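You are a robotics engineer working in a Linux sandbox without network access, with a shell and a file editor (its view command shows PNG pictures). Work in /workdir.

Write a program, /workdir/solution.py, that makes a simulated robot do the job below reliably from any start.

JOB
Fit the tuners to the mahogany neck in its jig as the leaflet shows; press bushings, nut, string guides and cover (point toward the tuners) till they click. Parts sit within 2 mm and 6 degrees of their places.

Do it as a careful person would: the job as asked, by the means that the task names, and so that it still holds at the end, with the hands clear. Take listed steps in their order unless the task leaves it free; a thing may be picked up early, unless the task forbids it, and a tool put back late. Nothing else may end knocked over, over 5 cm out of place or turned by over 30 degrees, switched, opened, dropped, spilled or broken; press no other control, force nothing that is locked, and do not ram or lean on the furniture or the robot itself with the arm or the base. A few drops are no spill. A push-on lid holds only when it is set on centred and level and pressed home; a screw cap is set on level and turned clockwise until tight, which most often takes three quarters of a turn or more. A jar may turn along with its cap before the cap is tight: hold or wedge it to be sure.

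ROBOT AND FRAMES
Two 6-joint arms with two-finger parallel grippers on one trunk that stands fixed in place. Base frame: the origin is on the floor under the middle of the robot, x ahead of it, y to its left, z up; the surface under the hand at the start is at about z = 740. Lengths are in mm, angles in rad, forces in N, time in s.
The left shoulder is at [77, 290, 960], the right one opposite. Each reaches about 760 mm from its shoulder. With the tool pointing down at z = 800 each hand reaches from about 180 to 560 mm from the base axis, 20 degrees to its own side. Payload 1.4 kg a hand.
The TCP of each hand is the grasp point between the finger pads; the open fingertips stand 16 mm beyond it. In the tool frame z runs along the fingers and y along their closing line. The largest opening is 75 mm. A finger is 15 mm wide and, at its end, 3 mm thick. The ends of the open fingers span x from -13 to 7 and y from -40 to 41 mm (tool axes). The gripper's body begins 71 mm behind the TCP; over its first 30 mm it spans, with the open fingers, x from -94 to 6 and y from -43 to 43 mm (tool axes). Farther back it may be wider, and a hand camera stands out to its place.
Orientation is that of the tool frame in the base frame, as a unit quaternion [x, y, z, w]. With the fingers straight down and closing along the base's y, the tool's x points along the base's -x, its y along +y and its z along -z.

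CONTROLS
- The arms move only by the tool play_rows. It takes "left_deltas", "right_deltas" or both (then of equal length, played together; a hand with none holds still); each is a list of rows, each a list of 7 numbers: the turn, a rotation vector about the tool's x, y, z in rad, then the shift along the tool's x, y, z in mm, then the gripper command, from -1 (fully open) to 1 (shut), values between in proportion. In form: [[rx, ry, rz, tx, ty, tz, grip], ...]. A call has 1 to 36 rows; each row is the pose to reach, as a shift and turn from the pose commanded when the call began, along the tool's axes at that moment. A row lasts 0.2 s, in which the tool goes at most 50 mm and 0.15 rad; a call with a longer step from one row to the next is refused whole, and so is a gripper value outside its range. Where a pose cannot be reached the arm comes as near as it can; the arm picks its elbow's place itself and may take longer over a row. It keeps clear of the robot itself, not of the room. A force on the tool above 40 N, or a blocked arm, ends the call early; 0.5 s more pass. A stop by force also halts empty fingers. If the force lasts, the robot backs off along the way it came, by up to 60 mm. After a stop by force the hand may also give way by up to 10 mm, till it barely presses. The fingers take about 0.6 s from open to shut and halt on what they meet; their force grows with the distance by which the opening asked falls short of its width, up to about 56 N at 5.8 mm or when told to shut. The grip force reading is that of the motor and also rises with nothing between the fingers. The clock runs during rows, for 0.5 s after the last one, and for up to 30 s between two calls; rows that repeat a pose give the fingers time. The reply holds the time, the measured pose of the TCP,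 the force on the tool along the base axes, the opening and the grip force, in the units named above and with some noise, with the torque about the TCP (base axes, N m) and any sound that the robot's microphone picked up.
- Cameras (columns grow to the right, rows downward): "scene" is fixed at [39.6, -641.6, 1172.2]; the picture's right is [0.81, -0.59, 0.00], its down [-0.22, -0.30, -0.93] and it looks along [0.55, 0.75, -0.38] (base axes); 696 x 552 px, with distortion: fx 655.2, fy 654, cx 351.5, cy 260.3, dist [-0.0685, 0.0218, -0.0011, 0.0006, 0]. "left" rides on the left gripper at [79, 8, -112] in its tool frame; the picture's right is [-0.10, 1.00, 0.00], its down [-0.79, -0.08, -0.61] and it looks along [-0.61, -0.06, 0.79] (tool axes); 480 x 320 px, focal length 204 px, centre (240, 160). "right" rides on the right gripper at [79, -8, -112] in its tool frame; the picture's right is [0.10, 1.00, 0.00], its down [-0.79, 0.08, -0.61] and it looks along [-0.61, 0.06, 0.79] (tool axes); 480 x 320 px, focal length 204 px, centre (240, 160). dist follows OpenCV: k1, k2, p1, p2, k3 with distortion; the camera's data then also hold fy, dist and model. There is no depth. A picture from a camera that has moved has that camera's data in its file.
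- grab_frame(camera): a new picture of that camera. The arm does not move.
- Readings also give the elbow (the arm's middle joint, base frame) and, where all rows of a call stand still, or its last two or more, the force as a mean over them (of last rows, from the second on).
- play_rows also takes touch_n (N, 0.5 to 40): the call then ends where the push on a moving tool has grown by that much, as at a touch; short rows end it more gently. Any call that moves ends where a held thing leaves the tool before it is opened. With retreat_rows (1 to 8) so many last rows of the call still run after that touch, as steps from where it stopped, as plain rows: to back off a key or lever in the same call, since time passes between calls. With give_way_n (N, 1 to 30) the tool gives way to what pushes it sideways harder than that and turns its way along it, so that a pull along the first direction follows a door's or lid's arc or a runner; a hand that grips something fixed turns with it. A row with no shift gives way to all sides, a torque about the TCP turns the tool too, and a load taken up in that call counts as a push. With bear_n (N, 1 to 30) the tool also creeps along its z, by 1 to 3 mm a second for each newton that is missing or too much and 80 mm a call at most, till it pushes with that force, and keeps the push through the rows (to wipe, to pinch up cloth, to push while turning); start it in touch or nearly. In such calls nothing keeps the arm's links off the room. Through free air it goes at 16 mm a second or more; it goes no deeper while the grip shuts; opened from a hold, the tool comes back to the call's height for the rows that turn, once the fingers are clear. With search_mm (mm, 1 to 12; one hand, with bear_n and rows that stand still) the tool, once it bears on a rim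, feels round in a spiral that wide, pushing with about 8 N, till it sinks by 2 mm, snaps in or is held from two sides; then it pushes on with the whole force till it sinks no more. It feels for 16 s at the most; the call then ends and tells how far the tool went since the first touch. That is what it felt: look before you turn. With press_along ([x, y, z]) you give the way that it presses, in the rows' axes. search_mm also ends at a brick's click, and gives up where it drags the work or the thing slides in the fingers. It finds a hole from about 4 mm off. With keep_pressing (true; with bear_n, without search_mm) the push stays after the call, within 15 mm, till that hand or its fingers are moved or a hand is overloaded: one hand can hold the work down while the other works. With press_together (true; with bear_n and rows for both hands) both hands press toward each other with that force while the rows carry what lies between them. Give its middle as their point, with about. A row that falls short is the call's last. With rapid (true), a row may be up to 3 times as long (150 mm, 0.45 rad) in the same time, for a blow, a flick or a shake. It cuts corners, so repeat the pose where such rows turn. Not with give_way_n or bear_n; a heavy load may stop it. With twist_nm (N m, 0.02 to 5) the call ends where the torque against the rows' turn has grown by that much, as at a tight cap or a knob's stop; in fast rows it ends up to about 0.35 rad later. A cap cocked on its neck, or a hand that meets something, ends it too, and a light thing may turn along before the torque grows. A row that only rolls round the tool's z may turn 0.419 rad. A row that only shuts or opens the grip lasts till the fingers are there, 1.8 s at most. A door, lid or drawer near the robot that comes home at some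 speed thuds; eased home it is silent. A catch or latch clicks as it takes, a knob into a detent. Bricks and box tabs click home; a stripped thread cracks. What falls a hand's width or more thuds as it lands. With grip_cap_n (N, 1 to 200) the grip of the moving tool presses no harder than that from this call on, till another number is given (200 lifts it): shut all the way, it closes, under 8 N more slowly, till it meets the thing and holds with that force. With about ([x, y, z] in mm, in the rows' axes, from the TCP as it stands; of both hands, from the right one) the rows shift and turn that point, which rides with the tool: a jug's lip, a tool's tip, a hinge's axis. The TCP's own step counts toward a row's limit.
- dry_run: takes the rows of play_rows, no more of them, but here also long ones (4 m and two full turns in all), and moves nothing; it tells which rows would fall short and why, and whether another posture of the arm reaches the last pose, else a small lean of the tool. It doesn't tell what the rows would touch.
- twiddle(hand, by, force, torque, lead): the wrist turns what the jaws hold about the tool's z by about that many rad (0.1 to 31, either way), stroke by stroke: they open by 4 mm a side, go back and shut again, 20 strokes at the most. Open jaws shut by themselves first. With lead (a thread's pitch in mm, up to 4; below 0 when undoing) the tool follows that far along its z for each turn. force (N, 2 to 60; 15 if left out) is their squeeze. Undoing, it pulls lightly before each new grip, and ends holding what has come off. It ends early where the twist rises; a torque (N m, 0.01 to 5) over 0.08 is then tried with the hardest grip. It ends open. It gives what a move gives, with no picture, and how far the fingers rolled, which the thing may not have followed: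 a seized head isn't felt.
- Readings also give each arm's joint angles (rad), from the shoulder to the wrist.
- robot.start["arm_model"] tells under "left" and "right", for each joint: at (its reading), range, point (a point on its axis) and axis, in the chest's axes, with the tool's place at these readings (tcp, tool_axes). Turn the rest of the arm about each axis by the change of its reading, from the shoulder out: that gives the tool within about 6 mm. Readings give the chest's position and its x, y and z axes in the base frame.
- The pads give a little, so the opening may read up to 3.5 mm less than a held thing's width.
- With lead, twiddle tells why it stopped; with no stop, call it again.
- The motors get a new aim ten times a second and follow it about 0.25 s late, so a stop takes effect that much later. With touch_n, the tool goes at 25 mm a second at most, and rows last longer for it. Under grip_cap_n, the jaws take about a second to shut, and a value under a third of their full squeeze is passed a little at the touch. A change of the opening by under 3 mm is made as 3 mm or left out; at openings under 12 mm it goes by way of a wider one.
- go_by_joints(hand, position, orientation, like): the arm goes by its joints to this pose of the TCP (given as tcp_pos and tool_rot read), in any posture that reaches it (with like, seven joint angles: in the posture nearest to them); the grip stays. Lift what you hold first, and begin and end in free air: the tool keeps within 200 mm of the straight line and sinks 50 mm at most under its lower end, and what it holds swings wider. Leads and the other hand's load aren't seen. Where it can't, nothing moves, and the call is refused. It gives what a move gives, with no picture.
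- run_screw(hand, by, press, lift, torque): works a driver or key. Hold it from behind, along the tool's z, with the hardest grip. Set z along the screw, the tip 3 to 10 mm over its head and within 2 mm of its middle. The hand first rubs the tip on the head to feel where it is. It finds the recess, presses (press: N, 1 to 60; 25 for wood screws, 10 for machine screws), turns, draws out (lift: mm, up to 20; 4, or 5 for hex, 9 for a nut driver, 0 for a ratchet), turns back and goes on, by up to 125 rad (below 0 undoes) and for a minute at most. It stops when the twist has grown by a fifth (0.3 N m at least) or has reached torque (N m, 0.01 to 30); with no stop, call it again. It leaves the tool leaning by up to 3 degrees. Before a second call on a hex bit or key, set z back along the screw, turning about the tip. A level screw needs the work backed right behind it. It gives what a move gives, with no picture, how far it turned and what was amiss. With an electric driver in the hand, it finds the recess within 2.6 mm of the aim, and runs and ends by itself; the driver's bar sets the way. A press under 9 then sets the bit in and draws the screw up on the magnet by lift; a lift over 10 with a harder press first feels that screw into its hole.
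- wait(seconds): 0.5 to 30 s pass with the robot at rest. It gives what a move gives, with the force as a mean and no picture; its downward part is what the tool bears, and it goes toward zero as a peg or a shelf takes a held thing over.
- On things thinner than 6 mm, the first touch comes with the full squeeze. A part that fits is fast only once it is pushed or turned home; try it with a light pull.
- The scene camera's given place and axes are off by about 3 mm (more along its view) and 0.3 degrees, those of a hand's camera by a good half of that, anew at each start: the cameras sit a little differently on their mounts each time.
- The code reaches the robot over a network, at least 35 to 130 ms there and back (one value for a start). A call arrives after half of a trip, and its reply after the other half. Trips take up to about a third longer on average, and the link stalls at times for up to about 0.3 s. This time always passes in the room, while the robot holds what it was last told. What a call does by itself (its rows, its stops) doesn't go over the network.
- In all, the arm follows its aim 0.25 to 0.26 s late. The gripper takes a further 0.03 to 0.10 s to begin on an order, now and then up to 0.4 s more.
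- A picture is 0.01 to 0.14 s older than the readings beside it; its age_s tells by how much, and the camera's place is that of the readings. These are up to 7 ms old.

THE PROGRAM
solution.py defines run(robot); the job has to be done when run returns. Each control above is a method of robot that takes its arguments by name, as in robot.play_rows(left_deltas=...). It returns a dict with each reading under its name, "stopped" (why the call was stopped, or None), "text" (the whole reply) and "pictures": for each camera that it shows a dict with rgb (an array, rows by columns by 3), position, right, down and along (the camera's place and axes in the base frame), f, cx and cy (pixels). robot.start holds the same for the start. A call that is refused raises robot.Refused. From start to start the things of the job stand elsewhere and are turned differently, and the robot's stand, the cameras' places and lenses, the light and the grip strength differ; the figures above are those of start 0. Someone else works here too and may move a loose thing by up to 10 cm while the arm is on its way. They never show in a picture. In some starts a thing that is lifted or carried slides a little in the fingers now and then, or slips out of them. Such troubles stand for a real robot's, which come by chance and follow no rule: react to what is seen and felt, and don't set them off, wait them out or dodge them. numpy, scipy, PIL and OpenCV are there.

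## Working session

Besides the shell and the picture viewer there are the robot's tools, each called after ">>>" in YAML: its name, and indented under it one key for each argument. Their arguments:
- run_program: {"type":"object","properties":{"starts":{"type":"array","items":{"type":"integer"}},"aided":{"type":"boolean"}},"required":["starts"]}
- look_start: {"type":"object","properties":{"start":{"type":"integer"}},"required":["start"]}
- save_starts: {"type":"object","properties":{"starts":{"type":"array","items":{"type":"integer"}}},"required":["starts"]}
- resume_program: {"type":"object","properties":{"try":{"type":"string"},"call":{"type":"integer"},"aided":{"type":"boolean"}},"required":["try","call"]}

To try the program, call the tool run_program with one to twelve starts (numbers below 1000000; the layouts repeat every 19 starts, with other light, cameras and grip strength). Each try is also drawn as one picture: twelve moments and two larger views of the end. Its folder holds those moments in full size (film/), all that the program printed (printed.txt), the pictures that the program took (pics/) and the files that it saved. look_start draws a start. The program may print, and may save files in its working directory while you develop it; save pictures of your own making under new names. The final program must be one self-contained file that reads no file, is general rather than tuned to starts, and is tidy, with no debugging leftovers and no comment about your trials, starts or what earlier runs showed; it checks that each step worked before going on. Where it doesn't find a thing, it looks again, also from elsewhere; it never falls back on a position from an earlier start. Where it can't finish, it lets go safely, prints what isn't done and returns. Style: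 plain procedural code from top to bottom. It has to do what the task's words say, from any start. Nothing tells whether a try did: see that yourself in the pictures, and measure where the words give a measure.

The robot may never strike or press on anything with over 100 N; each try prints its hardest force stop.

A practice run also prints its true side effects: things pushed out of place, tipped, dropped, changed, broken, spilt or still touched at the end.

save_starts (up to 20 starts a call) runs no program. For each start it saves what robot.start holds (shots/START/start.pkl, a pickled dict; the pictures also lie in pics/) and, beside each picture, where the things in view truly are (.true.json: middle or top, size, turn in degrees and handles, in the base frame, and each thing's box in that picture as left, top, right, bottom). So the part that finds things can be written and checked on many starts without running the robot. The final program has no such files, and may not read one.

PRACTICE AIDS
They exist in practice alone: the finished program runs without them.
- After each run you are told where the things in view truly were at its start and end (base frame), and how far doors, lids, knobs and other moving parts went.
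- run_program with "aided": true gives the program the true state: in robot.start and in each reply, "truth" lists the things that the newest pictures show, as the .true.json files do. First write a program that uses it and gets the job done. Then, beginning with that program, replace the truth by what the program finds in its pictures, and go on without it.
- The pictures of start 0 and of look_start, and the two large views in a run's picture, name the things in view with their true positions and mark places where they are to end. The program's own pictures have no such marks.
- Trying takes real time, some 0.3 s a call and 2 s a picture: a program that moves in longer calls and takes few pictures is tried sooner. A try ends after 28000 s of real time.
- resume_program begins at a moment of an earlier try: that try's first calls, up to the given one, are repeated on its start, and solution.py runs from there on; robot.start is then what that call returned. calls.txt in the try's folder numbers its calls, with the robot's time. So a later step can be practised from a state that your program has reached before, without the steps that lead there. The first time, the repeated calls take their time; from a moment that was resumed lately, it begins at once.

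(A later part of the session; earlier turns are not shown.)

```bash
cd /workdir && cat src/f_survey.py src/h_handle.py
```

```text
# ---------------------------------------------------------------- getting to know the bench

def view_of(hand, target, distance, **options):
    tool, cost = viewpoint(hand, np.array(target, float), distance, **options)
    if np.isinf(cost):
        raise Setback(f"the {hand} camera can't get there")
    travel(hand, tool)
    return look(hand)


def nest_sides_found(view):
    """How many of the nest's sides lie in the picture just where they should."""
    marks = outline_marks("jig", "nest", rectangle(*SLABS["nest"][1:]), 4)
    error, found = match_marks(view, view.camera, marks[:, :3], marks[:, 3:6], marks, np.full(len(marks), 3.0))
    return sum(np.mean((found & (abs(error) < 1))[marks[:, 3:6] @ way > 0.9]) > 0.35 for way in (X, Y, -X, -Y))


def find_nest(hand, first):
    """Looks for the nest, centres the camera on it and ties the arm to the bench."""
    for guess in ((0, 0), (0, 0), (-100, -100), (-100, 100), (100, 100), (100, -100)):
        target = np.r_[guess, 762.0]
        for _ in range(4):
            travel(hand, viewpoint(hand, target, 290, steepness=15 * DEG)[0])
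            view = snap(hand)
            middle = nest_in(view)
            if middle is None or length(middle[:2] - target[:2]) < 35:
                break
            target[:2] = middle[:2]
        if middle is None:
            continue
        if first:
            S.origin = S.origin + middle
            view.camera = shifted(view.camera, -middle)
        saved = S.state.copy(), S.spread.copy(), dict(S.body)
        if nest_sides_found(anchor(view)) == 4:
            return view
        S.state, S.spread, S.body = saved
    raise Setback("the nest wasn't found")


def measure_fingers(hand):
    """Sees the fingers against the bench at three openings."""
    shots = []
    for width in (75, 45, 20):
        set_fingers(hand, width)
        shots.append((snap(hand), S.arm[hand].width))
    fit_fingers(hand, shots)


SURVEY = {"right": [(0, -110), (-130, -150), (-130, -270), (0, -260), (130, -270), (130, -140), (120, 20), (-130, -30)],
          "left": [(130, 130), (130, 300), (110, 460), (0, 480), (-130, 450), (-130, 330), (-130, 210), (-130, 90)]}
BENCH_AREAS = (((TABLE_FRONT, 80), (-90, 540)), ((TABLE_FRONT, 210), (-350, -90)))


def find_neck(views):
    """Finds the neck on its cradle by its post holes and fret markers."""
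    dots = [(0, y, FINGERBOARD_TOP) for y in (187.5, 245.3, 297, 343, 452.5, 481.3, 506.5)]
    points, signs = np.array([(x, y, HEAD_TOP) for x, y in POSTS] + dots), np.r_[[-1] * 6, [1] * 7]
    guesses = np.array([(x, y, yaw) for x in range(90, 180, 2) for y in range(-50, 40, 2) for yaw in np.arange(-5, 5.1, 0.5) * DEG])
    frames = pose(turn(np.outer(guesses[:, 2], Z)), np.c_[guesses[:, :2], np.full(len(guesses), 764)])
    places, score = apply(frames, points).astype(np.float32), 0
    for view in views:
        light = view.tone[..., 2]
        blobs = (cv2.GaussianBlur(light, (0, 0), 1.5) - cv2.GaussianBlur(light, (0, 0), 5)) * (view.mask == 0)
        pixels, depth = project(view.camera, places)
        score = score + np.sum(sample(blobs, pixels) * signs * (depth > 20), 1)
    S.cradle, S.neck_known = frames[score.argmax()], True
    expect_body("neck", S.cradle, [0.002, 0.005, 0.01, 1.5, 1.5, 1.0])
    S.marks = np.vstack([bench_marks(), neck_marks()])


def survey():
    """Ties both arms to the bench, and finds the neck and the loose parts."""
    S.parts, S.cradle, S.neck_known, views = [], None, False, []
    forget()
    expect_bench()
    for hand in ("right", "left"):
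        views.append(find_nest(hand, hand == "right"))
        measure_fingers(hand)
        views += [view_of(hand, (x, y, 750), 210) for x, y in SURVEY[hand]]
    views = [view for view in views if view.matches > 40]
    find_neck(views)
    map_ground()
    for area in BENCH_AREAS:
        S.parts += find_parts(views, area, known=S.parts)
    note("survey", views=views, found=S.parts)


def overview(targets, distance):
    """Pictures of these places on the bench, each by the hand that gets there most easily."""
    costs = [{hand: viewpoint(hand, np.r_[target, 750.0], distance)[1] + 0.004 * length(target + S.origin[:2] - [200, 300 * SIDE[hand]])
              for hand in HANDS} for target in targets]
    views = []
    for hand in sorted(HANDS, key=lambda each: each != S.active):
        for target, cost in zip(targets, costs):
            tool = viewpoint(hand, np.r_[target, 750.0], distance)[0]
            if hand == min(cost, key=cost.get) and cost[hand] < np.inf and can_reach(hand, [tool]):
                travel(hand, tool)
                views.append(look(hand))
    return views


def recount(views, area):
    """Strikes off the loose parts that have left an area, and adds those that are new in it."""
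    map_ground()
    for part in [part for part in S.parts if not part.fitted and not part.lodged]:
        showing = views_on(views, middle_of(part))
        if showing and all(low < at < high for at, (low, high) in zip(middle_of(part), area)):
            seen = refit(part.kind, showing, part.frame, np.diag([0.01, 0.01, 0.02, 1, 1, 0.1]))
            if seen.colour < 0.1:
                S.parts.remove(part)
    found = find_parts(views, area, known=S.parts)
    S.parts += found
    note("recount", views=views, found=found)


def loose_parts(kind):
    return [part for part in S.parts if part.kind == kind and not part.fitted]


def take_stock(kind):
    """Looks round the place where a part went missing; if none of this kind is at hand, at those like it, and then all over."""
    if S.missed_at is not None:
        x, y = np.clip(S.missed_at[:2], [-90, -280], [110, 480])
        S.missed_at = None
        corners = [(x + i * 55, y + j * 55) for i, j in ((-1, -1), (1, -1), (1, 1), (-1, 1))]
        recount(overview(np.array(corners), 210), ((max(x - 140, TABLE_FRONT), min(x + 140, 215)), (max(y - 140, -400), min(y + 140, 620))))
    while kind and not loose_parts(kind):
        alike = [part for part in S.parts if S.shapes[part.kind].colour == S.shapes[kind].colour
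                 and not (part.fitted or part.lodged or part.inspected)]
        if not alike:
            break
        look_closer(min(alike, key=lambda part: part.edges))
    if kind and not loose_parts(kind):
        S.searches += 1
        targets = np.array(SURVEY["right"] + SURVEY["left"] + [(0, 0), (0, 160), (0, 320)]) + 45 * np.sin(S.searches * np.array([2.1, 1.3]))
        views = overview(targets, 190)
        S.parts = [part for part in S.parts if part.fitted or part.lodged]
        recount(views, ((TABLE_FRONT, 215), (-400, 620)))


# ---------------------------------------------------------------- looking closely

def landmarks_in(cameras):
    """Roughly how many landmarks each of these cameras would have near by in its picture."""
    frames = np.array([S.body[name] for name in BODY_STATE])[S.marks[::6, 16].astype(int)]
    local = apply(inverse(cameras), apply(frames, S.marks[::6, None, :3])[:, 0])
    x, y, depth = np.moveaxis(local, -1, 0)
    return np.sum((abs(x) < 1.1 * depth) & (y > -0.75 * depth) & (y < 0.2 * depth) & (depth < 300), 1)


def close_views(spot, radius, count=2, hands=HANDS):
    """Looks at a spot from near by, each time from another side."""
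    choices = np.array([(yaw, pitch, distance) for yaw in np.arange(0, 360, 20) * DEG
                        for pitch in np.array([-10, 8, 22, 34]) * DEG for distance in (115, 135, 160, 190, 230) if distance > 3.5 * radius])
    rotations = np.array([pointing_down(yaw, pitch) for yaw, pitch, _ in choices])
    sights = rotations @ [-np.sin(0.24), 0, np.cos(0.24)]
    line = spot - sights[:, None] * np.arange(12, 90, 3.0)[:, None]
    over_shelf = spot + S.origin + sights * (SHELF[2] - spot[2]) / sights[:, 2:]
    blocked = 4 * np.any(ground_at(line) > line[..., 2] - 3, 1) + 12 * np.all(abs(over_shelf[:, :2]) < SHELF[:2] + radius / 2, 1)
    tools, costs = {}, {}
    for hand in hands:
        tools[hand] = pose(rotations, spot - sights * choices[:, 2:] - rotations @ S.arm[hand].mount[:3, 3])
        costs[hand] = (0.4 * reach_cost(hand, tools[hand]) + body_cost(tools[hand]) + choices[:, 2] / 50 + blocked
                       + 2 * abs(choices[:, 1] - 0.4) + clash_cost(shifted(tools[hand], -14 * Z), S.arm[hand].width)
                       + 3 * np.exp(-landmarks_in(tools[hand] @ S.arm[hand].mount) / 10))
    views = []
    for _ in range(count + 3):
        hand = min(hands, key=lambda each: costs[each].min() - 1.0 * (each == S.active))
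        k = costs[hand].argmin()
        if len(views) == count or costs[hand][k] == np.inf:
            break
        for each in hands:
            costs[each] += 3 * np.exp(-(length(sights - sights[k]) / 0.55) ** 2)
        costs[hand][k] = np.inf
        if can_reach(hand, [tools[hand][k]]):
            travel(hand, tools[hand][k])
            views.append(look(hand))
    if not views:
        raise Setback("no camera gets near")
    return views


def look_closer(part):
    """Replaces a loose part by what close views show there; gives the nearest such part, or None, and the views."""
    map_obstacles()
    model, spot = S.shapes[part.kind], middle_of(part)
    part.inspected = True
    views = close_views(apply(part.frame, model.hull).mean(0), model.radius)
    S.parts.remove(part)
    kinds = [kind for kind, each in S.shapes.items() if each.colour == model.colour]
    area = [(spot[k] - model.radius - 8, spot[k] + model.radius + 8) for k in (0, 1)]
    found = find_parts(views, area, kinds, S.parts)
    S.parts += found
    note("inspect", views=views, part=part, found=found)
    nearest = min(found, key=lambda each: length(middle_of(each) - spot), default=None)
    if nearest:
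        nearest.inspected, nearest.tries, nearest.failed = True, part.tries, part.failed
    return nearest, views


def inspect(part):
    """Makes sure of a loose part's pose before it is gripped."""
    seen, views = look_closer(part)
    if seen is None or seen.kind != part.kind:
        S.missed_at = None if seen else middle_of(part)
        raise Setback(f"the {part.kind} isn't where it was")
    if seen.kind == "nut":
        find_nut_top(seen, views)
    if not S.shapes[seen.kind].spins:
        seen.frame = upright_spin(seen.frame)
    return seen


def refit(kind, views, frame, modes, steps=np.zeros((0, 6))):
    """Fits a part near an expected pose, starting from that pose and from these twists of it.

    The modes are the twists by which the pose may be off.
    """
    model = S.shapes[kind]
    prior, hub = inverse(modes.T @ modes), apply(frame, np.array([model.weight], float))[0]
    twists = np.vstack([np.zeros(6), steps])
    frames = refine(model, views, np.array([twisted(frame, twist, hub) for twist in twists]), prior, False, (2.0, 1.4, 1.0, 0.8))
    score, colour, edges = appraise(model, views, frames)
    k = np.argmax(score - 0.012 * abs(score.max()) * np.sqrt(np.sum(twists @ prior * twists, 1)))
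    return Record(kind=kind, frame=frames[k], score=score[k], colour=colour[k], edges=edges[k])


def star(*sizes):
    """Twists of these sizes along each of the six axes, either way."""
    steps = np.vstack([np.diag(size) for size in sizes])
    return np.vstack([steps, -steps])[np.tile(steps.any(1), 2)]


def is_there(seen):
    return seen.colour + 2 * seen.edges > 0.45 and seen.edges > 0.12 and seen.colour > -0.15


def measure(kind, goal, rise, count):
    """How a part sits that should be at a goal, or up to so far above it; None if it isn't to be seen there."""
    model = S.shapes[kind]
    map_obstacles()
    views = close_views(apply(goal, model.hull).mean(0), model.radius, count)
    steps = np.vstack([star([0.2, 0.2, 0, 1.5, 1.5, 0]) + np.r_[np.zeros(5), lift] for lift in (0, rise)] + [np.r_[np.zeros(5), rise / 2]])
    seen = refit(kind, views, goal, np.diag([0.1, 0.1, 0.1, 2, 2, 3]), steps)
    note("measure", views=views, part=seen, off=twist_between(goal, seen.frame))
    return seen.frame if is_there(seen) else None


def slot_signs(frame, view):
    """How much darker a nut in this pose is where its string slots would be than between them; negative if no darker."""
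    sight = unit(apply(inverse(frame), view.camera[None, :3, 3])[0] - [0, 0, 9.6])
    bands = [(np.linspace((0, -1.8, 9.6), (0, 1.8, 9.6), 8), sight[2]),
             (np.linspace((0, 2.45, 8.2), (0, 2.45, 10), 8) * [1, np.sign(sight[1]), 1], abs(sight[1]))]
    places = np.linspace(-1, 1, 5)[:, None, None] + np.arange(-17.5, 18, 3.5)[:, None] + np.linspace(-0.6, 0.6, 5)
    signs = 0.0
    for band, facing in bands:
        pixels = project(view.camera, (band + places[..., None, None] * X) @ frame[:3, :3].T + frame[:3, 3])[0]
        if facing > 0.2 and not sample(view.mask, pixels, cv2.INTER_NEAREST).any():
            light = sample(view.rgb.mean(2), pixels, cv2.INTER_CUBIC)
            light = light.mean(3).min(2) / light.max()
            signs += facing * (np.mean(light[:, 1::2] - (light[:, :-1:2] + light[:, 2::2]) / 2, 1).max() - 0.05)
    return signs


def find_nut_top(nut, views):
    """Settles which long edge of the nut is its top, with more views if these leave it in doubt."""
    flipped = nut.frame @ pose(turn(np.pi * X), 9.6 * Z)
    lead = sum(slot_signs(nut.frame, view) - slot_signs(flipped, view) for view in views)
    note("slots", lead=lead)
    if abs(lead) < 0.12:
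        lead += sum(slot_signs(nut.frame, view) - slot_signs(flipped, view) for view in close_views(middle_of(nut), 22, 5))
        note("slots", lead=lead)
    if lead < 0:
        nut.frame = flipped


# ---------------------------------------------------------------- picking up and setting down

def approach_of(tool):
    """The way up that keeps a part between the open fingers."""
    return unit(Z - tool[:3, 1] * tool[2, 1])


def squeezed(kind, frame, grip):
    """A part's pose in the tool frame once the pads have lined it up as the grip intends."""
    closing = grip[:3, 1]
    wanted = frame[:3, :3].T @ Y
    closing = unit(wanted * [1, 1, 0]) if kind not in ("nut", "cover") else closing
    centre = apply(frame, grip[None, :3, 3] + 12 * grip[:3, 2])[0]
    frame = twisted(frame, np.r_[np.cross(frame[:3, :3] @ closing, Y), 0, 0, 0], centre)
    return shifted(frame, Y * (inverse(grip)[1, 3] - frame[1, 3]))


def feasible_move(part, goal, detour):
    """The best move for a part among those that the robot says it can make."""
    map_obstacles(part)
    for _ in range(8):
        move = plan_move(part, goal, detour)
        tool = part.frame @ move.grip
        part.failed.append((move.hand, tool))
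        if can_reach(move.hand, [shifted(tool, 25 * approach_of(tool)), tool]):
            return move
    raise Setback(f"no arm gets at the {part.kind}")


def pick(part, move, goal):
    hand, arm = move.hand, S.arm[move.hand]
    tool = part.frame @ move.grip
    way, height = approach_of(tool), 28 if part.kind.endswith("tuner") or part.lodged else 17
    arm.grip = 1 - (move.width + OPENING) / 37.5
    travel(hand, shifted(tool, (height + 4) * way))
    settle(hand, shifted(tool, height * way), 2.5, 3, 2, pace=6)
    view = look(hand)
    seen = refit(part.kind, [view], part.frame, np.diag([0.01, 0.01, 0.02, 1, 1, 0.1]), star([0, 0, 0, 2, 2, 0]))
    note("before", view=view, part=seen, change=twist_between(part.frame, seen.frame))
    part.lodged = False
    if not is_there(seen):
        raise Setback(f"the {part.kind} isn't where it was")
    tool = seen.frame @ move.grip
    settle(hand, shifted(tool, (height - 7) * way), 1.5, 3, 3, pace=5)
    for _ in range(3):
        settle(hand, shifted(tool, 4 * way), 1.3, 2, 3, pace=5)
        if settle(hand, tool, 1.7, 0.8, 3):
            break
    set_fingers(hand, 0)
    reached = tool_pose(hand)
    note("shut", miss=twist_between(tool, reached), width=arm.width)
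    arm.held = Record(kind=part.kind, frame=squeezed(part.kind, inverse(reached) @ seen.frame, move.grip), width=move.width, goal=goal)
    check_grip(hand)
    S.parts.remove(part)
    glide(hand, shifted(reached, 25 * way), 8)


def see_held(hand):
    """Corrects where the held part sits in the fingers: it mostly creeps a little, and now and then it slides."""
    view, held, tool = look(hand), S.arm[hand].held, tool_pose(hand)
    frame = tool @ held.frame
    hub, (x, y, z) = apply(frame, np.array([S.shapes[held.kind].weight], float))[0], tool[:3, :3].T
    swing = np.r_[y, np.cross(y, hub - tool[:3, 3] - 12 * z)]
    spin = np.r_[frame[:3, 2], np.cross(frame[:3, 2], hub - frame[:3, 3])] * held.kind.endswith("tuner")
    modes = np.array([swing, spin, np.r_[0, 0, 0, x], np.r_[0, 0, 0, z]])
    crept, slid = (refit(held.kind, [view], frame, np.vstack([modes * sizes, np.diag([0.008] * 3 + [0.25] * 3)]),
                         np.vstack([modes * sizes * share for share in (-1.5, -0.7, 0.7, 1.5)]))
                   for sizes in np.array([[0.012, 0.06, 0.8, 0.8], [0.2, 0.15, 3, 3]])[..., None])
    seen = slid if slid.edges > max(crept.edges + 0.15, 0.36) and slid.score > crept.score else crept
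    note("held", view=view, part=seen, change=twist_between(frame, seen.frame), slid=seen is slid, other=(round(crept.edges, 2), round(slid.edges, 2)))
    if seen.edges > 0.27 and is_there(seen):
        held.frame = inverse(tool) @ seen.frame


def hold_over(hand, goals, height):
    """Brings the held part over the handiest of these goals, and gives that goal."""
    held = S.arm[hand].held
    map_obstacles()
    tools = goals @ inverse(held.frame)
    costs = np.min([pose_cost(hand, shifted(tools, lift * Z), held.width + OPENING) + 2 * lift for lift in (0.5, 1.5, 3)], 0)
    for k in np.argsort(costs)[:4]:
        if costs[k] < np.inf and can_reach(hand, [shifted(tools[k], height * Z), tools[k]]):
            travel(hand, shifted(tools[k], (height + 6) * Z))
            settle(hand, shifted(tools[k], height * Z), 2, 2, 2, pace=6)
            see_held(hand)
            return goals[k]
    raise Setback(f"the {held.kind} can't be brought to its place in this grip")


def bring(hand, frame, across, along, tries):
    """Nudges the held part to a pose, minding its foot most; gives how far the foot is then off."""
    held = S.arm[hand].held
    tool, foot = frame @ inverse(held.frame), held.frame[:3, 3]
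    settle(hand, tool, across, along, tries, foot)
    return -miss_of(hand, tool, foot)


def lower_into(hand, goal, depth, taps=26):
    """Lowers the held part into a recess; as long as it lands on the rim, it is lifted and tried a little farther off."""
    rims = [depth - 0.4]
    for tap in range(taps):
        aim = turn(2.4 * tap * Z) @ X * 0.5 * np.sqrt(max(tap - 1, 0))
        before = bring(hand, shifted(goal, aim + (depth + 1.8) * Z), 0.7, 1.0, 4)
        off = aim + bring(hand, shifted(goal, aim + (depth - 5) * Z), 0, 0, 1) + (depth - 5) * Z
        note("tap", aim=aim, before=before, off=off)
        if off[2] < np.median(rims) - 0.8:
            off[2] = bring(hand, shifted(goal, off * [1, 1, 0]), 0, 0, 1)[2]
            note("sink", z=off[2])
        if off[2] < depth - 3.2:
            return
        rims.append(off[2])
    raise Setback(f"the {S.arm[hand].held.kind} won't go into its place")


def let_go(hand):
    """Opens the fingers a little and lifts them clear."""
    arm, tool = S.arm[hand], tool_pose(hand)
    held, arm.held = arm.held, None
    S.parts.append(new_part(held.kind, tool @ held.frame, edges=1.0))
    set_fingers(hand, max(held.width + OPENING, 13))
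    glide(hand, shifted(tool, 30 * approach_of(tool)), 6)
    return S.parts[-1]


def set_aside(hand):
    """Sets the held part down where it can be gripped afresh."""
    held = S.arm[hand].held
    map_obstacles()
    finishing = {each: finishing_costs(each, held.kind, held.goal) for each in HANDS}
    _, tool, cost = staging(hand, held.kind, inverse(held.frame)[None], np.array([held.width + OPENING]), np.zeros(1), held.goal, finishing)
    if cost == np.inf:
        raise Setback(f"there is nowhere to set the {held.kind} down")
    frame = hold_over(hand, (tool @ held.frame)[None], 12)
    bring(hand, shifted(frame, 4 * Z), 2, 1.5, 2)
    bring(hand, shifted(frame, -0.3 * Z), 2.5, 0.8, 2)
    note("aside", off=twist_between(frame, tool_pose(hand) @ held.frame), part=Record(kind=held.kind, frame=frame))
    return let_go(hand)


def fetch(kind, goal):
    """Gets a loose part of this kind into a hand, in a grip that serves to bring it to the goal."""
    if not loose_parts(kind):
        raise Setback(f"no loose {kind} is in sight")
    part = min(loose_parts(kind), key=lambda each: length(middle_of(each) - goal[:3, 3]) + 300 * each.tries - 1e4 * each.lodged)
    for detour in (3.5, 5, 7, 10, 14, 20):
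        part.tries += 1
        part = part if part.lodged else inspect(part)
        move, stuck = feasible_move(part, goal, detour), part.lodged
        note("plan", move=move)
        pick(part, move, goal)
        if move.direct and not stuck:
            return move.hand
        part = set_aside(move.hand)
    raise Setback(f"the {kind} won't come to hand")


def sits_well(frame, goal, round_part, across, low, high, lean):
    """Whether a pose is so near a goal: sideways, in height and in its turn."""
    off = twist_between(goal, frame)
    return length(off[3:5]) < across and low < off[5] < high and length(off[:2]) < lean and (round_part or abs(off[2]) < lean)


def found_in_place(kind, goal, rise):
    """After a setback: the part that has come to stand at a goal all the same, or None."""
    if not S.setbacks or any(part.lodged for part in S.parts):
        return None
    frame = measure(kind, goal, rise, 2)
    if frame is None or not sits_well(frame, goal, not S.shapes[kind].spins, 2.5, -2, rise, 9 * DEG):
        return None
    part = new_part(kind, frame, edges=1.0)
    S.parts = [each for each in S.parts if each.fitted or distance_to(part, middle_of(each)) > 2.5] + [part]
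    return part


def confirm(part, goal, rise, *limits):
    """Looks whether a part is in its place, and once more if it doesn't seem so; if not, it counts as loose again."""
    for count in (2, 4):
        frame = measure(part.kind, goal, rise, count)
        part.fitted = frame is not None and sits_well(frame, goal, not S.shapes[part.kind].spins, *limits)
        part.frame, part.lodged = part.frame if frame is None else frame, frame is not None and not part.fitted
        if part.fitted:
            return
    raise Setback(f"the {part.kind} doesn't sit in its place")
```

>>> run_program:
  starts: [0,9,2,3]
  aided: true

```text
start 0: the program ran to its end; ended at 3572 s after 2941 calls; force stops 1, the hardest at 40 N; side effects: none; picture: runs/047_start0/film.png
truly, at the start (base frame, mm): mahogany neck middle [605.0, 210.0, 777.0], turned -89.0 degrees; bass side tuner middle [390.0, -178.0, 767.0], turned -9.0 degrees; bass side tuner middle [501.0, -172.0, 767.0], turned 24.0 degrees; bass side tuner middle [565.0, -140.0, 767.0], turned -104.0 degrees; treble side tuner middle [362.0, -264.0, 767.0], turned -27.0 degrees; treble side tuner middle [474.0, -252.0, 767.0], turned -153.0 degrees; treble side tuner middle [578.0, -270.0, 767.0], turned 39.0 degrees; tuner bushing middle [352.0, 190.0, 753.0], turned 86.0 degrees; tuner bushing middle [398.0, 351.0, 744.0], turned 168.0 degrees; tuner bushing middle [396.0, -75.0, 744.0], turned -90.0 degrees; tuner bushing middle [382.0, 43.0, 753.0], turned 158.0 degrees; tuner bushing middle [392.0, 246.0, 746.0], turned 94.0 degrees; tuner bushing middle [375.0, -12.0, 753.0], turned -56.0 degrees; bone nut middle [395.0, 410.0, 742.0], turned 178.0 degrees; truss rod cover middle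 [332.0, 259.0, 751.0], turned 0.0 degrees; string guide middle [317.0, 328.0, 744.0], turned 25.0 degrees
truly, at the end (base frame, mm): mahogany neck middle [417.0, 142.0, 768.0], turned -87.0 degrees; bass side tuner middle [528.0, 21.0, 777.0], turned -90.0 degrees; bass side tuner middle [528.0, -59.0, 777.0], turned -90.0 degrees; bass side tuner middle [528.0, -19.0, 777.0], turned -90.0 degrees; treble side tuner middle [454.0, -19.0, 775.0], turned 90.0 degrees; treble side tuner middle [454.0, -59.0, 775.0], turned 90.0 degrees; treble side tuner middle [453.0, 21.0, 775.0], turned 90.0 degrees; tuner bushing middle [409.0, -96.0, 766.0], turned -15.0 degrees; tuner bushing middle [407.0, -56.0, 765.0], turned 150.0 degrees; tuner bushing middle [451.0, -134.0, 780.0], turned -47.0 degrees; tuner bushing middle [449.0, -94.0, 779.0], turned 94.0 degrees; tuner bushing middle [447.0, -54.0, 778.0], turned 50.0 degrees; tuner bushing middle [412.0, -136.0, 767.0], turned -126.0 degrees; bone nut middle [420.0, 9.0, 781.0], turned -87.0 degrees; truss rod cover middle [498.0, 69.0, 760.0], turned -123.0 degrees; string guide middle [317.0, 328.0, 744.0], turned 25.0 degrees
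a tuner: the far tuner won't go into its place
the neck: the neck doesn't lie true
a cover: the cover doesn't sit in its place
a cover: the cover won't go into its place
a cover: the cover won't go into its place
a cover: the cover doesn't sit in its place
a cover: the cover doesn't sit in its place
a cover: the cover isn't where it was
a cover: no loose cover is in sight
a cover: no loose cover is in sight
a cover: no loose cover is in sight
a cover: no loose cover is in sight
Not done: a cover didn't work out
2941 2114s

start 9: the program ran to its end; ended at 1318 s after 1299 calls; force stops 0; side effects: none; picture: runs/047_start9/film.png
truly, at the start (base frame, mm): mahogany neck middle [661.0, 160.0, 777.0], turned -90.0 degrees; bass side tuner middle [462.0, -184.0, 767.0], turned 70.0 degrees; bass side tuner middle [542.0, -220.0, 767.0], turned -95.0 degrees; bass side tuner middle [638.0, -207.0, 767.0], turned -46.0 degrees; treble side tuner middle [459.0, -293.0, 767.0], turned -35.0 degrees; treble side tuner middle [555.0, -276.0, 767.0], turned -175.0 degrees; treble side tuner middle [626.0, -357.0, 762.0], turned -155.0 degrees; tuner bushing middle [418.0, 195.0, 753.0], turned 150.0 degrees; tuner bushing middle [406.0, 226.0, 754.0], turned 86.0 degrees; tuner bushing middle [409.0, 115.0, 753.0], turned 93.0 degrees; tuner bushing middle [435.0, -25.0, 753.0], turned 5.0 degrees; tuner bushing middle [394.0, -24.0, 753.0], turned -77.0 degrees; tuner bushing middle [398.0, -80.0, 753.0], turned 77.0 degrees; bone nut middle [387.0, 370.0, 751.0], turned -179.0 degrees; truss rod cover middle [441.0, 280.0, 751.0], turned 140.0 degrees; string guide middle [449.0, 164.0, 748.0], turned 16.0 degrees
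truly, at the end (base frame, mm): mahogany neck middle [501.0, 167.0, 779.0], turned -97.0 degrees; bass side tuner middle [578.0, -69.0, 777.0], turned -90.0 degrees; bass side tuner middle [578.0, -109.0, 777.0], turned -89.0 degrees; bass side tuner middle [579.0, -29.0, 777.0], turned -90.0 degrees; treble side tuner middle [504.0, -69.0, 775.0], turned 90.0 degrees; treble side tuner middle [503.0, -109.0, 775.0], turned 90.0 degrees; treble side tuner middle [504.0, -30.0, 775.0], turned 90.0 degrees; tuner bushing middle [413.0, 195.0, 753.0], turned 149.0 degrees; tuner bushing middle [402.0, 227.0, 754.0], turned 85.0 degrees; tuner bushing middle [402.0, 115.0, 753.0], turned 91.0 degrees; tuner bushing middle [425.0, -25.0, 753.0], turned 3.0 degrees; tuner bushing middle [384.0, -23.0, 753.0], turned -79.0 degrees; tuner bushing middle [386.0, -79.0, 753.0], turned 76.0 degrees; bone nut middle [388.0, 371.0, 751.0], turned 180.0 degrees; truss rod cover middle [440.0, 280.0, 750.0], turned 142.0 degrees; string guide middle [449.0, 164.0, 748.0], turned 16.0 degrees
a tuner: the near tuner won't go into its place
the neck: the neck doesn't lie true
the neck: row 1 steps farther than a row can; nothing moved
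the neck: the neck isn't where it was
the neck: the neck isn't where it was
the neck: the neck isn't where it was
the neck: the neck isn't where it was
the neck: the neck isn't where it was
the neck: the neck isn't where it was
the neck: the neck isn't where it was
the neck: the neck isn't where it was
Not done: the neck didn't work out
1299 743s

start 2: the program ran to its end; ended at 2476 s after 2032 calls; force stops 0; side effects: none; picture: runs/047_start2/film.png
truly, at the start (base frame, mm): mahogany neck middle [483.0, 54.0, 777.0], turned -89.0 degrees; bass side tuner middle [189.0, -406.0, 761.0], turned 96.0 degrees; bass side tuner middle [268.0, -287.0, 767.0], turned -23.0 degrees; bass side tuner middle [509.0, -311.0, 758.0], turned -26.0 degrees; treble side tuner middle [252.0, -386.0, 767.0], turned -178.0 degrees; treble side tuner middle [345.0, -394.0, 767.0], turned 90.0 degrees; treble side tuner middle [463.0, -431.0, 767.0], turned -159.0 degrees; tuner bushing middle [246.0, 16.0, 744.0], turned -74.0 degrees; tuner bushing middle [247.0, -118.0, 744.0], turned 151.0 degrees; tuner bushing middle [229.0, 106.0, 753.0], turned 141.0 degrees; tuner bushing middle [182.0, -117.0, 746.0], turned 107.0 degrees; tuner bushing middle [212.0, -167.0, 753.0], turned -90.0 degrees; tuner bushing middle [179.0, -181.0, 744.0], turned -90.0 degrees; bone nut middle [214.0, 244.0, 751.0], turned 86.0 degrees; truss rod cover middle [176.0, 192.0, 746.0], turned -119.0 degrees; string guide middle [243.0, 180.0, 744.0], turned 127.0 degrees
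truly, at the end (base frame, mm): mahogany neck middle [342.0, 70.0, 783.0], turned -90.0 degrees; bass side tuner middle [378.0, -130.0, 777.0], turned -90.0 degrees; bass side tuner middle [378.0, -170.0, 777.0], turned -90.0 degrees; tuner bushing middle [363.0, -127.0, 783.0], turned 164.0 degrees; tuner board middle [345.0, -355.0, 744.0], turned -90.0 degrees
the neck: the neck doesn't lie true
a bushing: there is no way to grip the bushing
a bushing: row 1 steps farther than a row can; nothing moved
a bushing: the bushing doesn't sit in its place
a bushing: the bushing doesn't sit in its place
a bushing: row 1 steps farther than a row can; nothing moved
a bushing: there is no way to grip the bushing
a bushing: the bushing isn't where it was
a nut: the left hand didn't get to its place
a nut: the left hand didn't get to its place
a nut: the left hand didn't get to its place
a nut: the left hand didn't get to its place
a nut: there is no way to grip the nut
a nut: the left hand didn't get to its place
a nut: the right hand didn't get to its place
a nut: the left hand didn't get to its place
a nut: the left hand didn't get to its place
a nut: the left hand didn't get to its place
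Not done: a nut didn't work out
2032 1183s

start 3: the program ran to its end; ended at 1837 s after 1461 calls; force stops 0; side effects: none; picture: runs/047_start3/film.png
truly, at the start (base frame, mm): mahogany neck middle [564.0, 230.0, 777.0], turned -92.0 degrees; bass side tuner middle [321.0, -118.0, 761.0], turned 115.0 degrees; bass side tuner middle [505.0, -292.0, 767.0], turned -173.0 degrees; bass side tuner middle [578.0, -176.0, 768.0], turned 123.0 degrees; treble side tuner middle [386.0, -302.0, 762.0], turned -169.0 degrees; treble side tuner middle [445.0, -244.0, 767.0], turned 90.0 degrees; treble side tuner middle [580.0, -239.0, 767.0], turned 118.0 degrees; tuner bushing middle [328.0, -53.0, 753.0], turned -88.0 degrees; tuner bushing middle [264.0, 269.0, 744.0], turned 118.0 degrees; tuner bushing middle [332.0, 79.0, 753.0], turned -94.0 degrees; tuner bushing middle [279.0, 186.0, 744.0], turned -88.0 degrees; tuner bushing middle [342.0, -13.0, 746.0], turned 180.0 degrees; tuner bushing middle [278.0, 77.0, 744.0], turned -38.0 degrees; bone nut middle [305.0, 326.0, 751.0], turned -147.0 degrees; truss rod cover middle [305.0, 366.0, 754.0], turned -85.0 degrees; string guide middle [320.0, 409.0, 753.0], turned -165.0 degrees
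truly, at the end (base frame, mm): mahogany neck middle [441.0, 221.0, 783.0], turned -90.0 degrees; tuner bushing middle [264.0, 269.0, 744.0], turned 118.0 degrees; bone nut middle [305.0, 326.0, 751.0], turned -160.0 degrees; truss rod cover middle [305.0, 366.0, 754.0], turned -85.0 degrees; string guide middle [319.0, 409.0, 753.0], turned -166.0 degrees; fittings board middle [312.0, 170.0, 748.0], turned -90.0 degrees; neck jig middle [442.0, 222.0, 755.0], turned -90.0 degrees; tuner board middle [445.0, -205.0, 744.0], turned -90.0 degrees
a tuner: the far tuner isn't in the fingers as it should be
the neck: the neck doesn't lie true
a bushing: there is no way to grip the bushing
a bushing: there is no way to grip the bushing
a bushing: there is no way to grip the bushing
a bushing: there is no way to grip the bushing
a bushing: there is no way to grip the bushing
a bushing: there is no way to grip the bushing
a bushing: there is no way to grip the bushing
a bushing: there is no way to grip the bushing
a bushing: there is no way to grip the bushing
a bushing: there is no way to grip the bushing
Not done: a bushing didn't work out
1461 944s
```

```bash
cd /workdir && cat src/i_job.py src/j_neck.py src/k_fit.py
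```

```text
# ---------------------------------------------------------------- the tuners

POCKET_FLOOR, POCKET_DEPTH = 759.3, 5.7
TUNER_LIMITS = (2.4, -2.0, 2.0, 4.5 * DEG)


def tuner_place(x, y):
    return "far tuner" if x > 0 else "near tuner", S.body["jig"] @ pose(turn(Z * np.pi * (x < 0)), (x, y, POCKET_FLOOR))


def part_at(kind, goal):
    """The part of this kind that is fitted at a goal, or None."""
    return next((part for part in S.parts if part.fitted and part.kind == kind and length(part.frame[:3, 3] - goal[:3, 3]) < 12), None)


def seat_tuner(x, y):
    part = found_in_place(*tuner_place(x, y), POCKET_DEPTH)
    if part is None:
        hand = fetch(*tuner_place(x, y))
        hold_over(hand, tuner_place(x, y)[1][None], POCKET_DEPTH + 7)
        goal = tuner_place(x, y)[1]
        lower_into(hand, goal, POCKET_DEPTH)
        bring(hand, goal, 1.5, 0.7, 2)
        part = let_go(hand)
        disturb("jig", [0, 0, 0.0005, 0.2, 0.2, 0], 240 * Y)
    confirm(part, tuner_place(x, y)[1], POCKET_DEPTH, *TUNER_LIMITS)


def seat_tuners():
    """Fills the nest, the far row first, until a look at it shows all six tuners in place."""
    for _ in range(4):
        for x, y in sorted(POSTS, key=lambda post: -post[0]):
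            if not part_at(*tuner_place(x, y)):
                accomplish("a tuner", tuner_place(x, y)[0], seat_tuner, x, y)
        map_obstacles()
        views = close_views(S.body["jig"][:3, 3] + 775 * Z, 50, 3)
        for x, y in POSTS:
            part = part_at(*tuner_place(x, y))
            seen = refit(part.kind, views, part.frame, np.diag([0.02, 0.02, 0.05, 1, 1, 0.5]), star([0, 0, 0, 1.5, 1.5, 0]))
            note("seated", part=seen, off=twist_between(tuner_place(x, y)[1], seen.frame))
            part.fitted = is_there(seen) and sits_well(seen.frame, tuner_place(x, y)[1], False, *TUNER_LIMITS)
            part.frame, part.lodged = seen.frame, is_there(seen) and not part.fitted
        if all(part_at(*tuner_place(x, y)) for x, y in POSTS):
            return
    raise Setback("the tuners don't stay in the nest")


# ---------------------------------------------------------------- the neck

NECK_WEIGHT, NECK_BALANCE, NECK_LEVEL, POST_TOP = 4.0, 255.0, 770.3, 796.6


def neck_grip(start, goal):
    """The left tool's pose on the neck; it leans toward the robot as far as the reach demands."""
    choices = np.array([(yaw, pitch, lean) for yaw in (-90, 90) for pitch in range(-20, 31, 5) for lean in range(0, 37, 3)]) * DEG
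    grips = np.array([pose(turn(-Y * lean) @ pointing_down(yaw, pitch), (0, NECK_BALANCE, 16 + 7 * lean)) for yaw, pitch, lean in choices])
    costs = 8 * choices[:, 2] ** 2 + 3 * (choices[:, 1] - 0.1) ** 2
    for frame, weight in ((start, 0.3), (shifted(start, 45 * Z), 0.3), (goal, 1), (shifted(goal, 45 * Z), 0.3)):
        costs += weight * (reach_cost("left", frame @ grips) + body_cost(frame @ grips))
    if costs.min() == np.inf:
        raise Setback("the neck is out of reach")
    note("neckgrip", choice=choices[costs.argmin()] / DEG, cost=costs.min())
    return grips[costs.argmin()]


def neck_goal(lift=0.0):
    return S.body["jig"] @ pose(position=(NECK_LEVEL + lift) * Z)


def neck_offsets(goal):
    """How far the neck's head, its middle and its heel are from where this pose has them."""
    points = np.outer([0, NECK_BALANCE, NECK_END], Y)
    return apply(S.body["neck"], points) - apply(goal, points)


def neck_is_down():
    """Whether the neck lies true; the margin kept for errors of measurement shrinks with each setback."""
    (head, middle, _), across = neck_offsets(neck_goal()), min(1.3 + 0.2 * S.setbacks, 1.9)
    return max(length(head[:2]), length(middle[:2])) < across and max(abs(head[2]), abs(middle[2])) < 1.5


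def neck_is_on_posts():
    head = neck_offsets(neck_goal())[0]
    return length(head[:2]) < 4 and head[2] < POST_TOP - NECK_LEVEL - 3.5


def see_neck():
    """Measures where the neck lies, by views of its head, its middle and its heel."""
    disturb("neck", [0.003, 0.02, 0.005, 1.5, 1.5, 1], NECK_BALANCE * Y)
    disturb("jig", [0, 0, 0.001, 0.4, 0.4, 0], 240 * Y)
    views = overview(apply(S.body["neck"], np.outer([-45, 60, 250, 490], Y))[:, :2], 210)
    note("neck", views=views, off=list(neck_offsets(neck_goal())), neck=dg(S.body["neck"]), jig=dg(S.body["jig"]), truth_=trf("neck"))
    if sum(view.neck_matches for view in views) < 90:
        raise Setback("the neck isn't where it was")


def see_carried_neck(hands, doubt):
    """Measures how the neck hangs in the left hand."""
    held = S.arm["left"].held
    expect_body("neck", tool_pose("left") @ held.frame, doubt * np.array([0.004, 0.02, 0.004, 0.7, 0.7, 0.7]), NECK_BALANCE * Y)
    before = S.body["neck"]
    views = [look(hand) for hand in hands]
    note("carried", views=views, change=twist_between(before, S.body["neck"]), off=list(neck_offsets(neck_goal())), roll=dg(S.body["neck"])[1] / DEG)
    held.frame = inverse(tool_pose("left")) @ S.body["neck"]


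def steer_neck(lift, across, tries):
    """Nudges the carried neck until it is level and in line at this height over its place."""
    held = S.arm["left"].held
    for _ in range(tries):
        head, middle, heel = neck_offsets(neck_goal(lift))
        if max(length(head[:2]), abs(middle[0]) / 1.3) < across and abs(head[2]) < 1.7 and abs(heel[2]) < 3:
            return True
        nudge("left", neck_goal(lift) @ inverse(held.frame), (held.frame @ [0, 80, 0, 1])[:3], [170, 60, 200])
        see_carried_neck(HANDS, 0.6)
    return False


def grasp_neck():
    arm, grip = S.arm["left"], neck_grip(S.body["neck"], neck_goal())
    tool = S.body["neck"] @ grip
    arm.grip = 1 - 70 / 37.5
    travel("left", shifted(tool, -45 * tool[:3, 2]))
    look("left")
    tool = S.body["neck"] @ grip
    glide("left", shifted(tool, -12 * tool[:3, 2]), 8)
    settle("left", tool, 1.5, 2, 4, np.zeros(3), pace=5)
    set_fingers("left", 0)
    note("shut", miss=twist_between(tool, tool_pose("left")), width=arm.width)
    arm.held = Record(kind="neck", frame=inverse(tool_pose("left")) @ S.body["neck"], width=48)
    check_grip("left")
    see_carried_neck(["left"], 3)
    bear("left", NECK_WEIGHT)
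    see_carried_neck(["left"], 3)


def release_neck():
    arm = S.arm["left"]
    bear("left", 0.0)
    arm.held = None
    set_fingers("left", 66)
    tool = tool_pose("left")
    glide("left", shifted(tool, -45 * tool[:3, 2]), 8)


def carry_neck(frame, pace):
    if glide("left", frame @ inverse(S.arm["left"].held.frame), pace)["stopped"]:
        raise Setback("the neck met something on its way")
    see_carried_neck(["left"], 3)


def mount_neck():
    """Puts the neck on the tuners' posts, or sets it straight if it is on them."""
    clear = POST_TOP - NECK_LEVEL
    if not S.arm["left"].held:
        see_neck()
        if neck_is_down():
            return
        grasp_neck()
    if not neck_is_on_posts():
        carry_neck(shifted(S.body["neck"], 28 * Z), 6)
        carry_neck(pose(neck_goal()[:3, :3], np.r_[S.body["neck"][:2, 3] * 0.85, POST_TOP + 20]), 8)
        carry_neck(neck_goal(clear + 18), 10)
    travel("right", viewpoint("right", neck_goal(clear + 24)[:3, 3] - 15 * Y, 195, steepness=12 * DEG)[0])
    see_carried_neck(HANDS, 2)
    for attempt in range(24):
        if not neck_is_on_posts() and attempt % 3 == 0:
            steer_neck(clear + 4, 0.9, 7)
        if not neck_is_on_posts():
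            steer_neck(clear - 7, 0, 1)
    if not neck_is_on_posts():
        raise Setback("the posts don't enter the neck's holes")
    if neck_offsets(neck_goal(10))[0, 2] > 0:
        steer_neck(8, 1.2, 4)
    steer_neck(3, 0.6, 8)
    steer_neck(-1, 0, 1)
    release_neck()
    see_neck()
    if not neck_is_down():
        raise Setback("the neck doesn't lie true")


# ---------------------------------------------------------------- the push fits

def neck_is_mounted():
    """Drops the landmarks that the neck now hides, and takes the tuners to stand in its holes."""
    points = S.marks[:, :3]
    hidden_now = (S.marks[:, 16] == list(BODY_STATE).index("jig")) & (points[:, 2] > 760)
    S.marks = S.marks[~hidden_now]
    for part in S.parts:
        if part.fitted:
            x, y = min(POSTS, key=lambda post: length(part.frame[:2, 3] - post))
            part.frame[:2, 3] = apply(S.body["neck"], np.array([[x, y, 0.0]]))[0, :2]


def on_neck(x, y, z):
    return S.body["neck"] @ pose(position=(x, y, z))


# For each push fit: how far above home the part first meets its place, how far above home it is let go
# (0 if it is pressed home while held), the height of the face to press on, and the fingers' opening for that.
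FITS = {"bushing": Record(entry=18.2, release=4.5, face=9.0, opening=9.0),
        "nut": Record(entry=6.0, release=0.0, face=9.6, opening=0.0),
        "cover": Record(entry=6.1, release=3.0, face=8.95, opening=0.0),
        "guide": Record(entry=6.4, release=0.0, face=15.8, opening=0.0)}
FORCES = (5, 10, 15, 20, 24, 28, 31, 34)


def pressing_poses(top):
    """Tool poses with the fingertips' flat ends or their lowest edge on a point, and where that point is in the tool."""
    yaws, pitches = np.array([(yaw, pitch) for yaw in range(0, 360, 10) for pitch in (0, *range(10, 41, 5))]).T * DEG
    rotations = np.array([pointing_down(yaw, pitch) for yaw, pitch in zip(yaws, pitches)])
    tips = np.outer(np.where(pitches > 0, 5.8, 0.5), X) + 16.3 * Z
    return pose(rotations, top - np.einsum("nij,nj->ni", rotations, tips)), tips


def press_home(part):
    """Presses on a part that stands in its place until it clicks, with the hand turned another way each time."""
    fit, clicks, tried = FITS[part.kind], S.clicks, []
    for _ in range(8):
        map_obstacles(part)
        local = inverse(S.body["neck"]) @ part.frame
        tools, tips = pressing_poses((part.frame @ [0, 0, fit.face, 1])[:3])
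        costs = {hand: pose_cost(hand, tools, fit.opening) - 0.5 * (hand == S.active) for hand in HANDS}
        for hand, tool in tried:
            costs[hand] += 1.5 * np.exp(-(length(tools[:, :3, 0] - tool[:3, 0]) / 0.6) ** 2)
        hand = min(HANDS, key=lambda each: costs[each].min())
        tool, edge = tools[costs[hand].argmin()], tips[costs[hand].argmin()]
        tried.append((hand, tool))
        note("pressplan", hand=hand, cost=costs[hand].min(), yaw=costs[hand].argmin() // 8 * 10, pitch=costs[hand].argmin() % 8 * 5 + 5)
        S.arm[hand].grip = 1 - 25 / 37.5
        travel(hand, shifted(tool, 24 * Z))
        set_fingers(hand, fit.opening)
        settle(hand, shifted(tool, 12 * Z), 1.5, 2, 3, edge, pace=5)
        look(hand)
        tool = shifted(tool, (S.body["neck"] @ local - part.frame)[:3, 3])
        for _ in range(3):
            settle(hand, shifted(tool, 3.5 * Z), 0.7, 1.5, 4, edge)
            settle(hand, tool, 0, 0, 1, edge)
            if length(miss_of(hand, tool, edge)[:2]) < 1.1:
                break
        note("touch", view=look(hand), part=part, miss=miss_of(hand, tool, edge))
        press(hand, edge, FORCES)
        glide(hand, shifted(tool, 22 * Z), 6)
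        set_fingers(hand, 25)
        jolt()
        if S.clicks > clicks:
            return
    part.fitted, part.lodged = False, True
    raise Setback(f"the {part.kind} doesn't click")


def jolt():
    """Allows that a press has shifted the neck and the jig a little."""
    for name in ("neck", "jig"):
        disturb(name, [0, 0, 0.001, 0.4, 0.4, 0], 240 * Y)


def insert(kind, place):
    """Brings a loose part to its place on the neck and lets it go there, pressed home if the grip allows."""
    fit = FITS[kind]
    hand = fetch(kind, shifted(on_neck(*place), fit.release * Z))
    goal = hold_over(hand, equal_goals(kind, shifted(on_neck(*place), fit.release * Z)), fit.entry - fit.release + 7)
    goal = pose(goal[:3, :3], on_neck(*place)[:3, 3])
    depth = min(6, fit.entry - fit.release)
    lower_into(hand, shifted(goal, (fit.entry - depth) * Z), depth)
    bring(hand, shifted(goal, fit.release * Z), 3, 1.5, 2)
    if not fit.release:
        note("inhand", view=look(hand), part=Record(kind=kind, frame=tool_pose(hand) @ S.arm[hand].held.frame))
        press(hand, (S.arm[hand].held.frame @ [0, 0, fit.face / 2, 1])[:3], FORCES)
    jolt()
    return let_go(hand)


def fit_part(kind, place, clicks):
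    """Puts a part in its place on the neck and presses it until there has been one click more than so many."""
    part = found_in_place(kind, on_neck(*place), 3.5) or insert(kind, place)
    if S.clicks == clicks:
        confirm(part, on_neck(*place), 3.0, 2.0, -1.5, 3.5, 9 * DEG)
        press_home(part)
    confirm(part, on_neck(*place), 1.5, 2.0, -1.5, 1.8, 7 * DEG)
    drop_covered_marks(part)


def drop_covered_marks(part):
    """Drops the neck's landmarks under a fitted part."""
    hull = apply(inverse(S.body["neck"]) @ part.frame, S.shapes[part.kind].hull)[:, :2]
    covered = np.all((S.marks[:, :2] > hull.min(0) - 1.5) & (S.marks[:, :2] < hull.max(0) + 1.5), 1)
    S.marks = S.marks[~(covered & (S.marks[:, 16] == list(BODY_STATE).index("neck")))]
```

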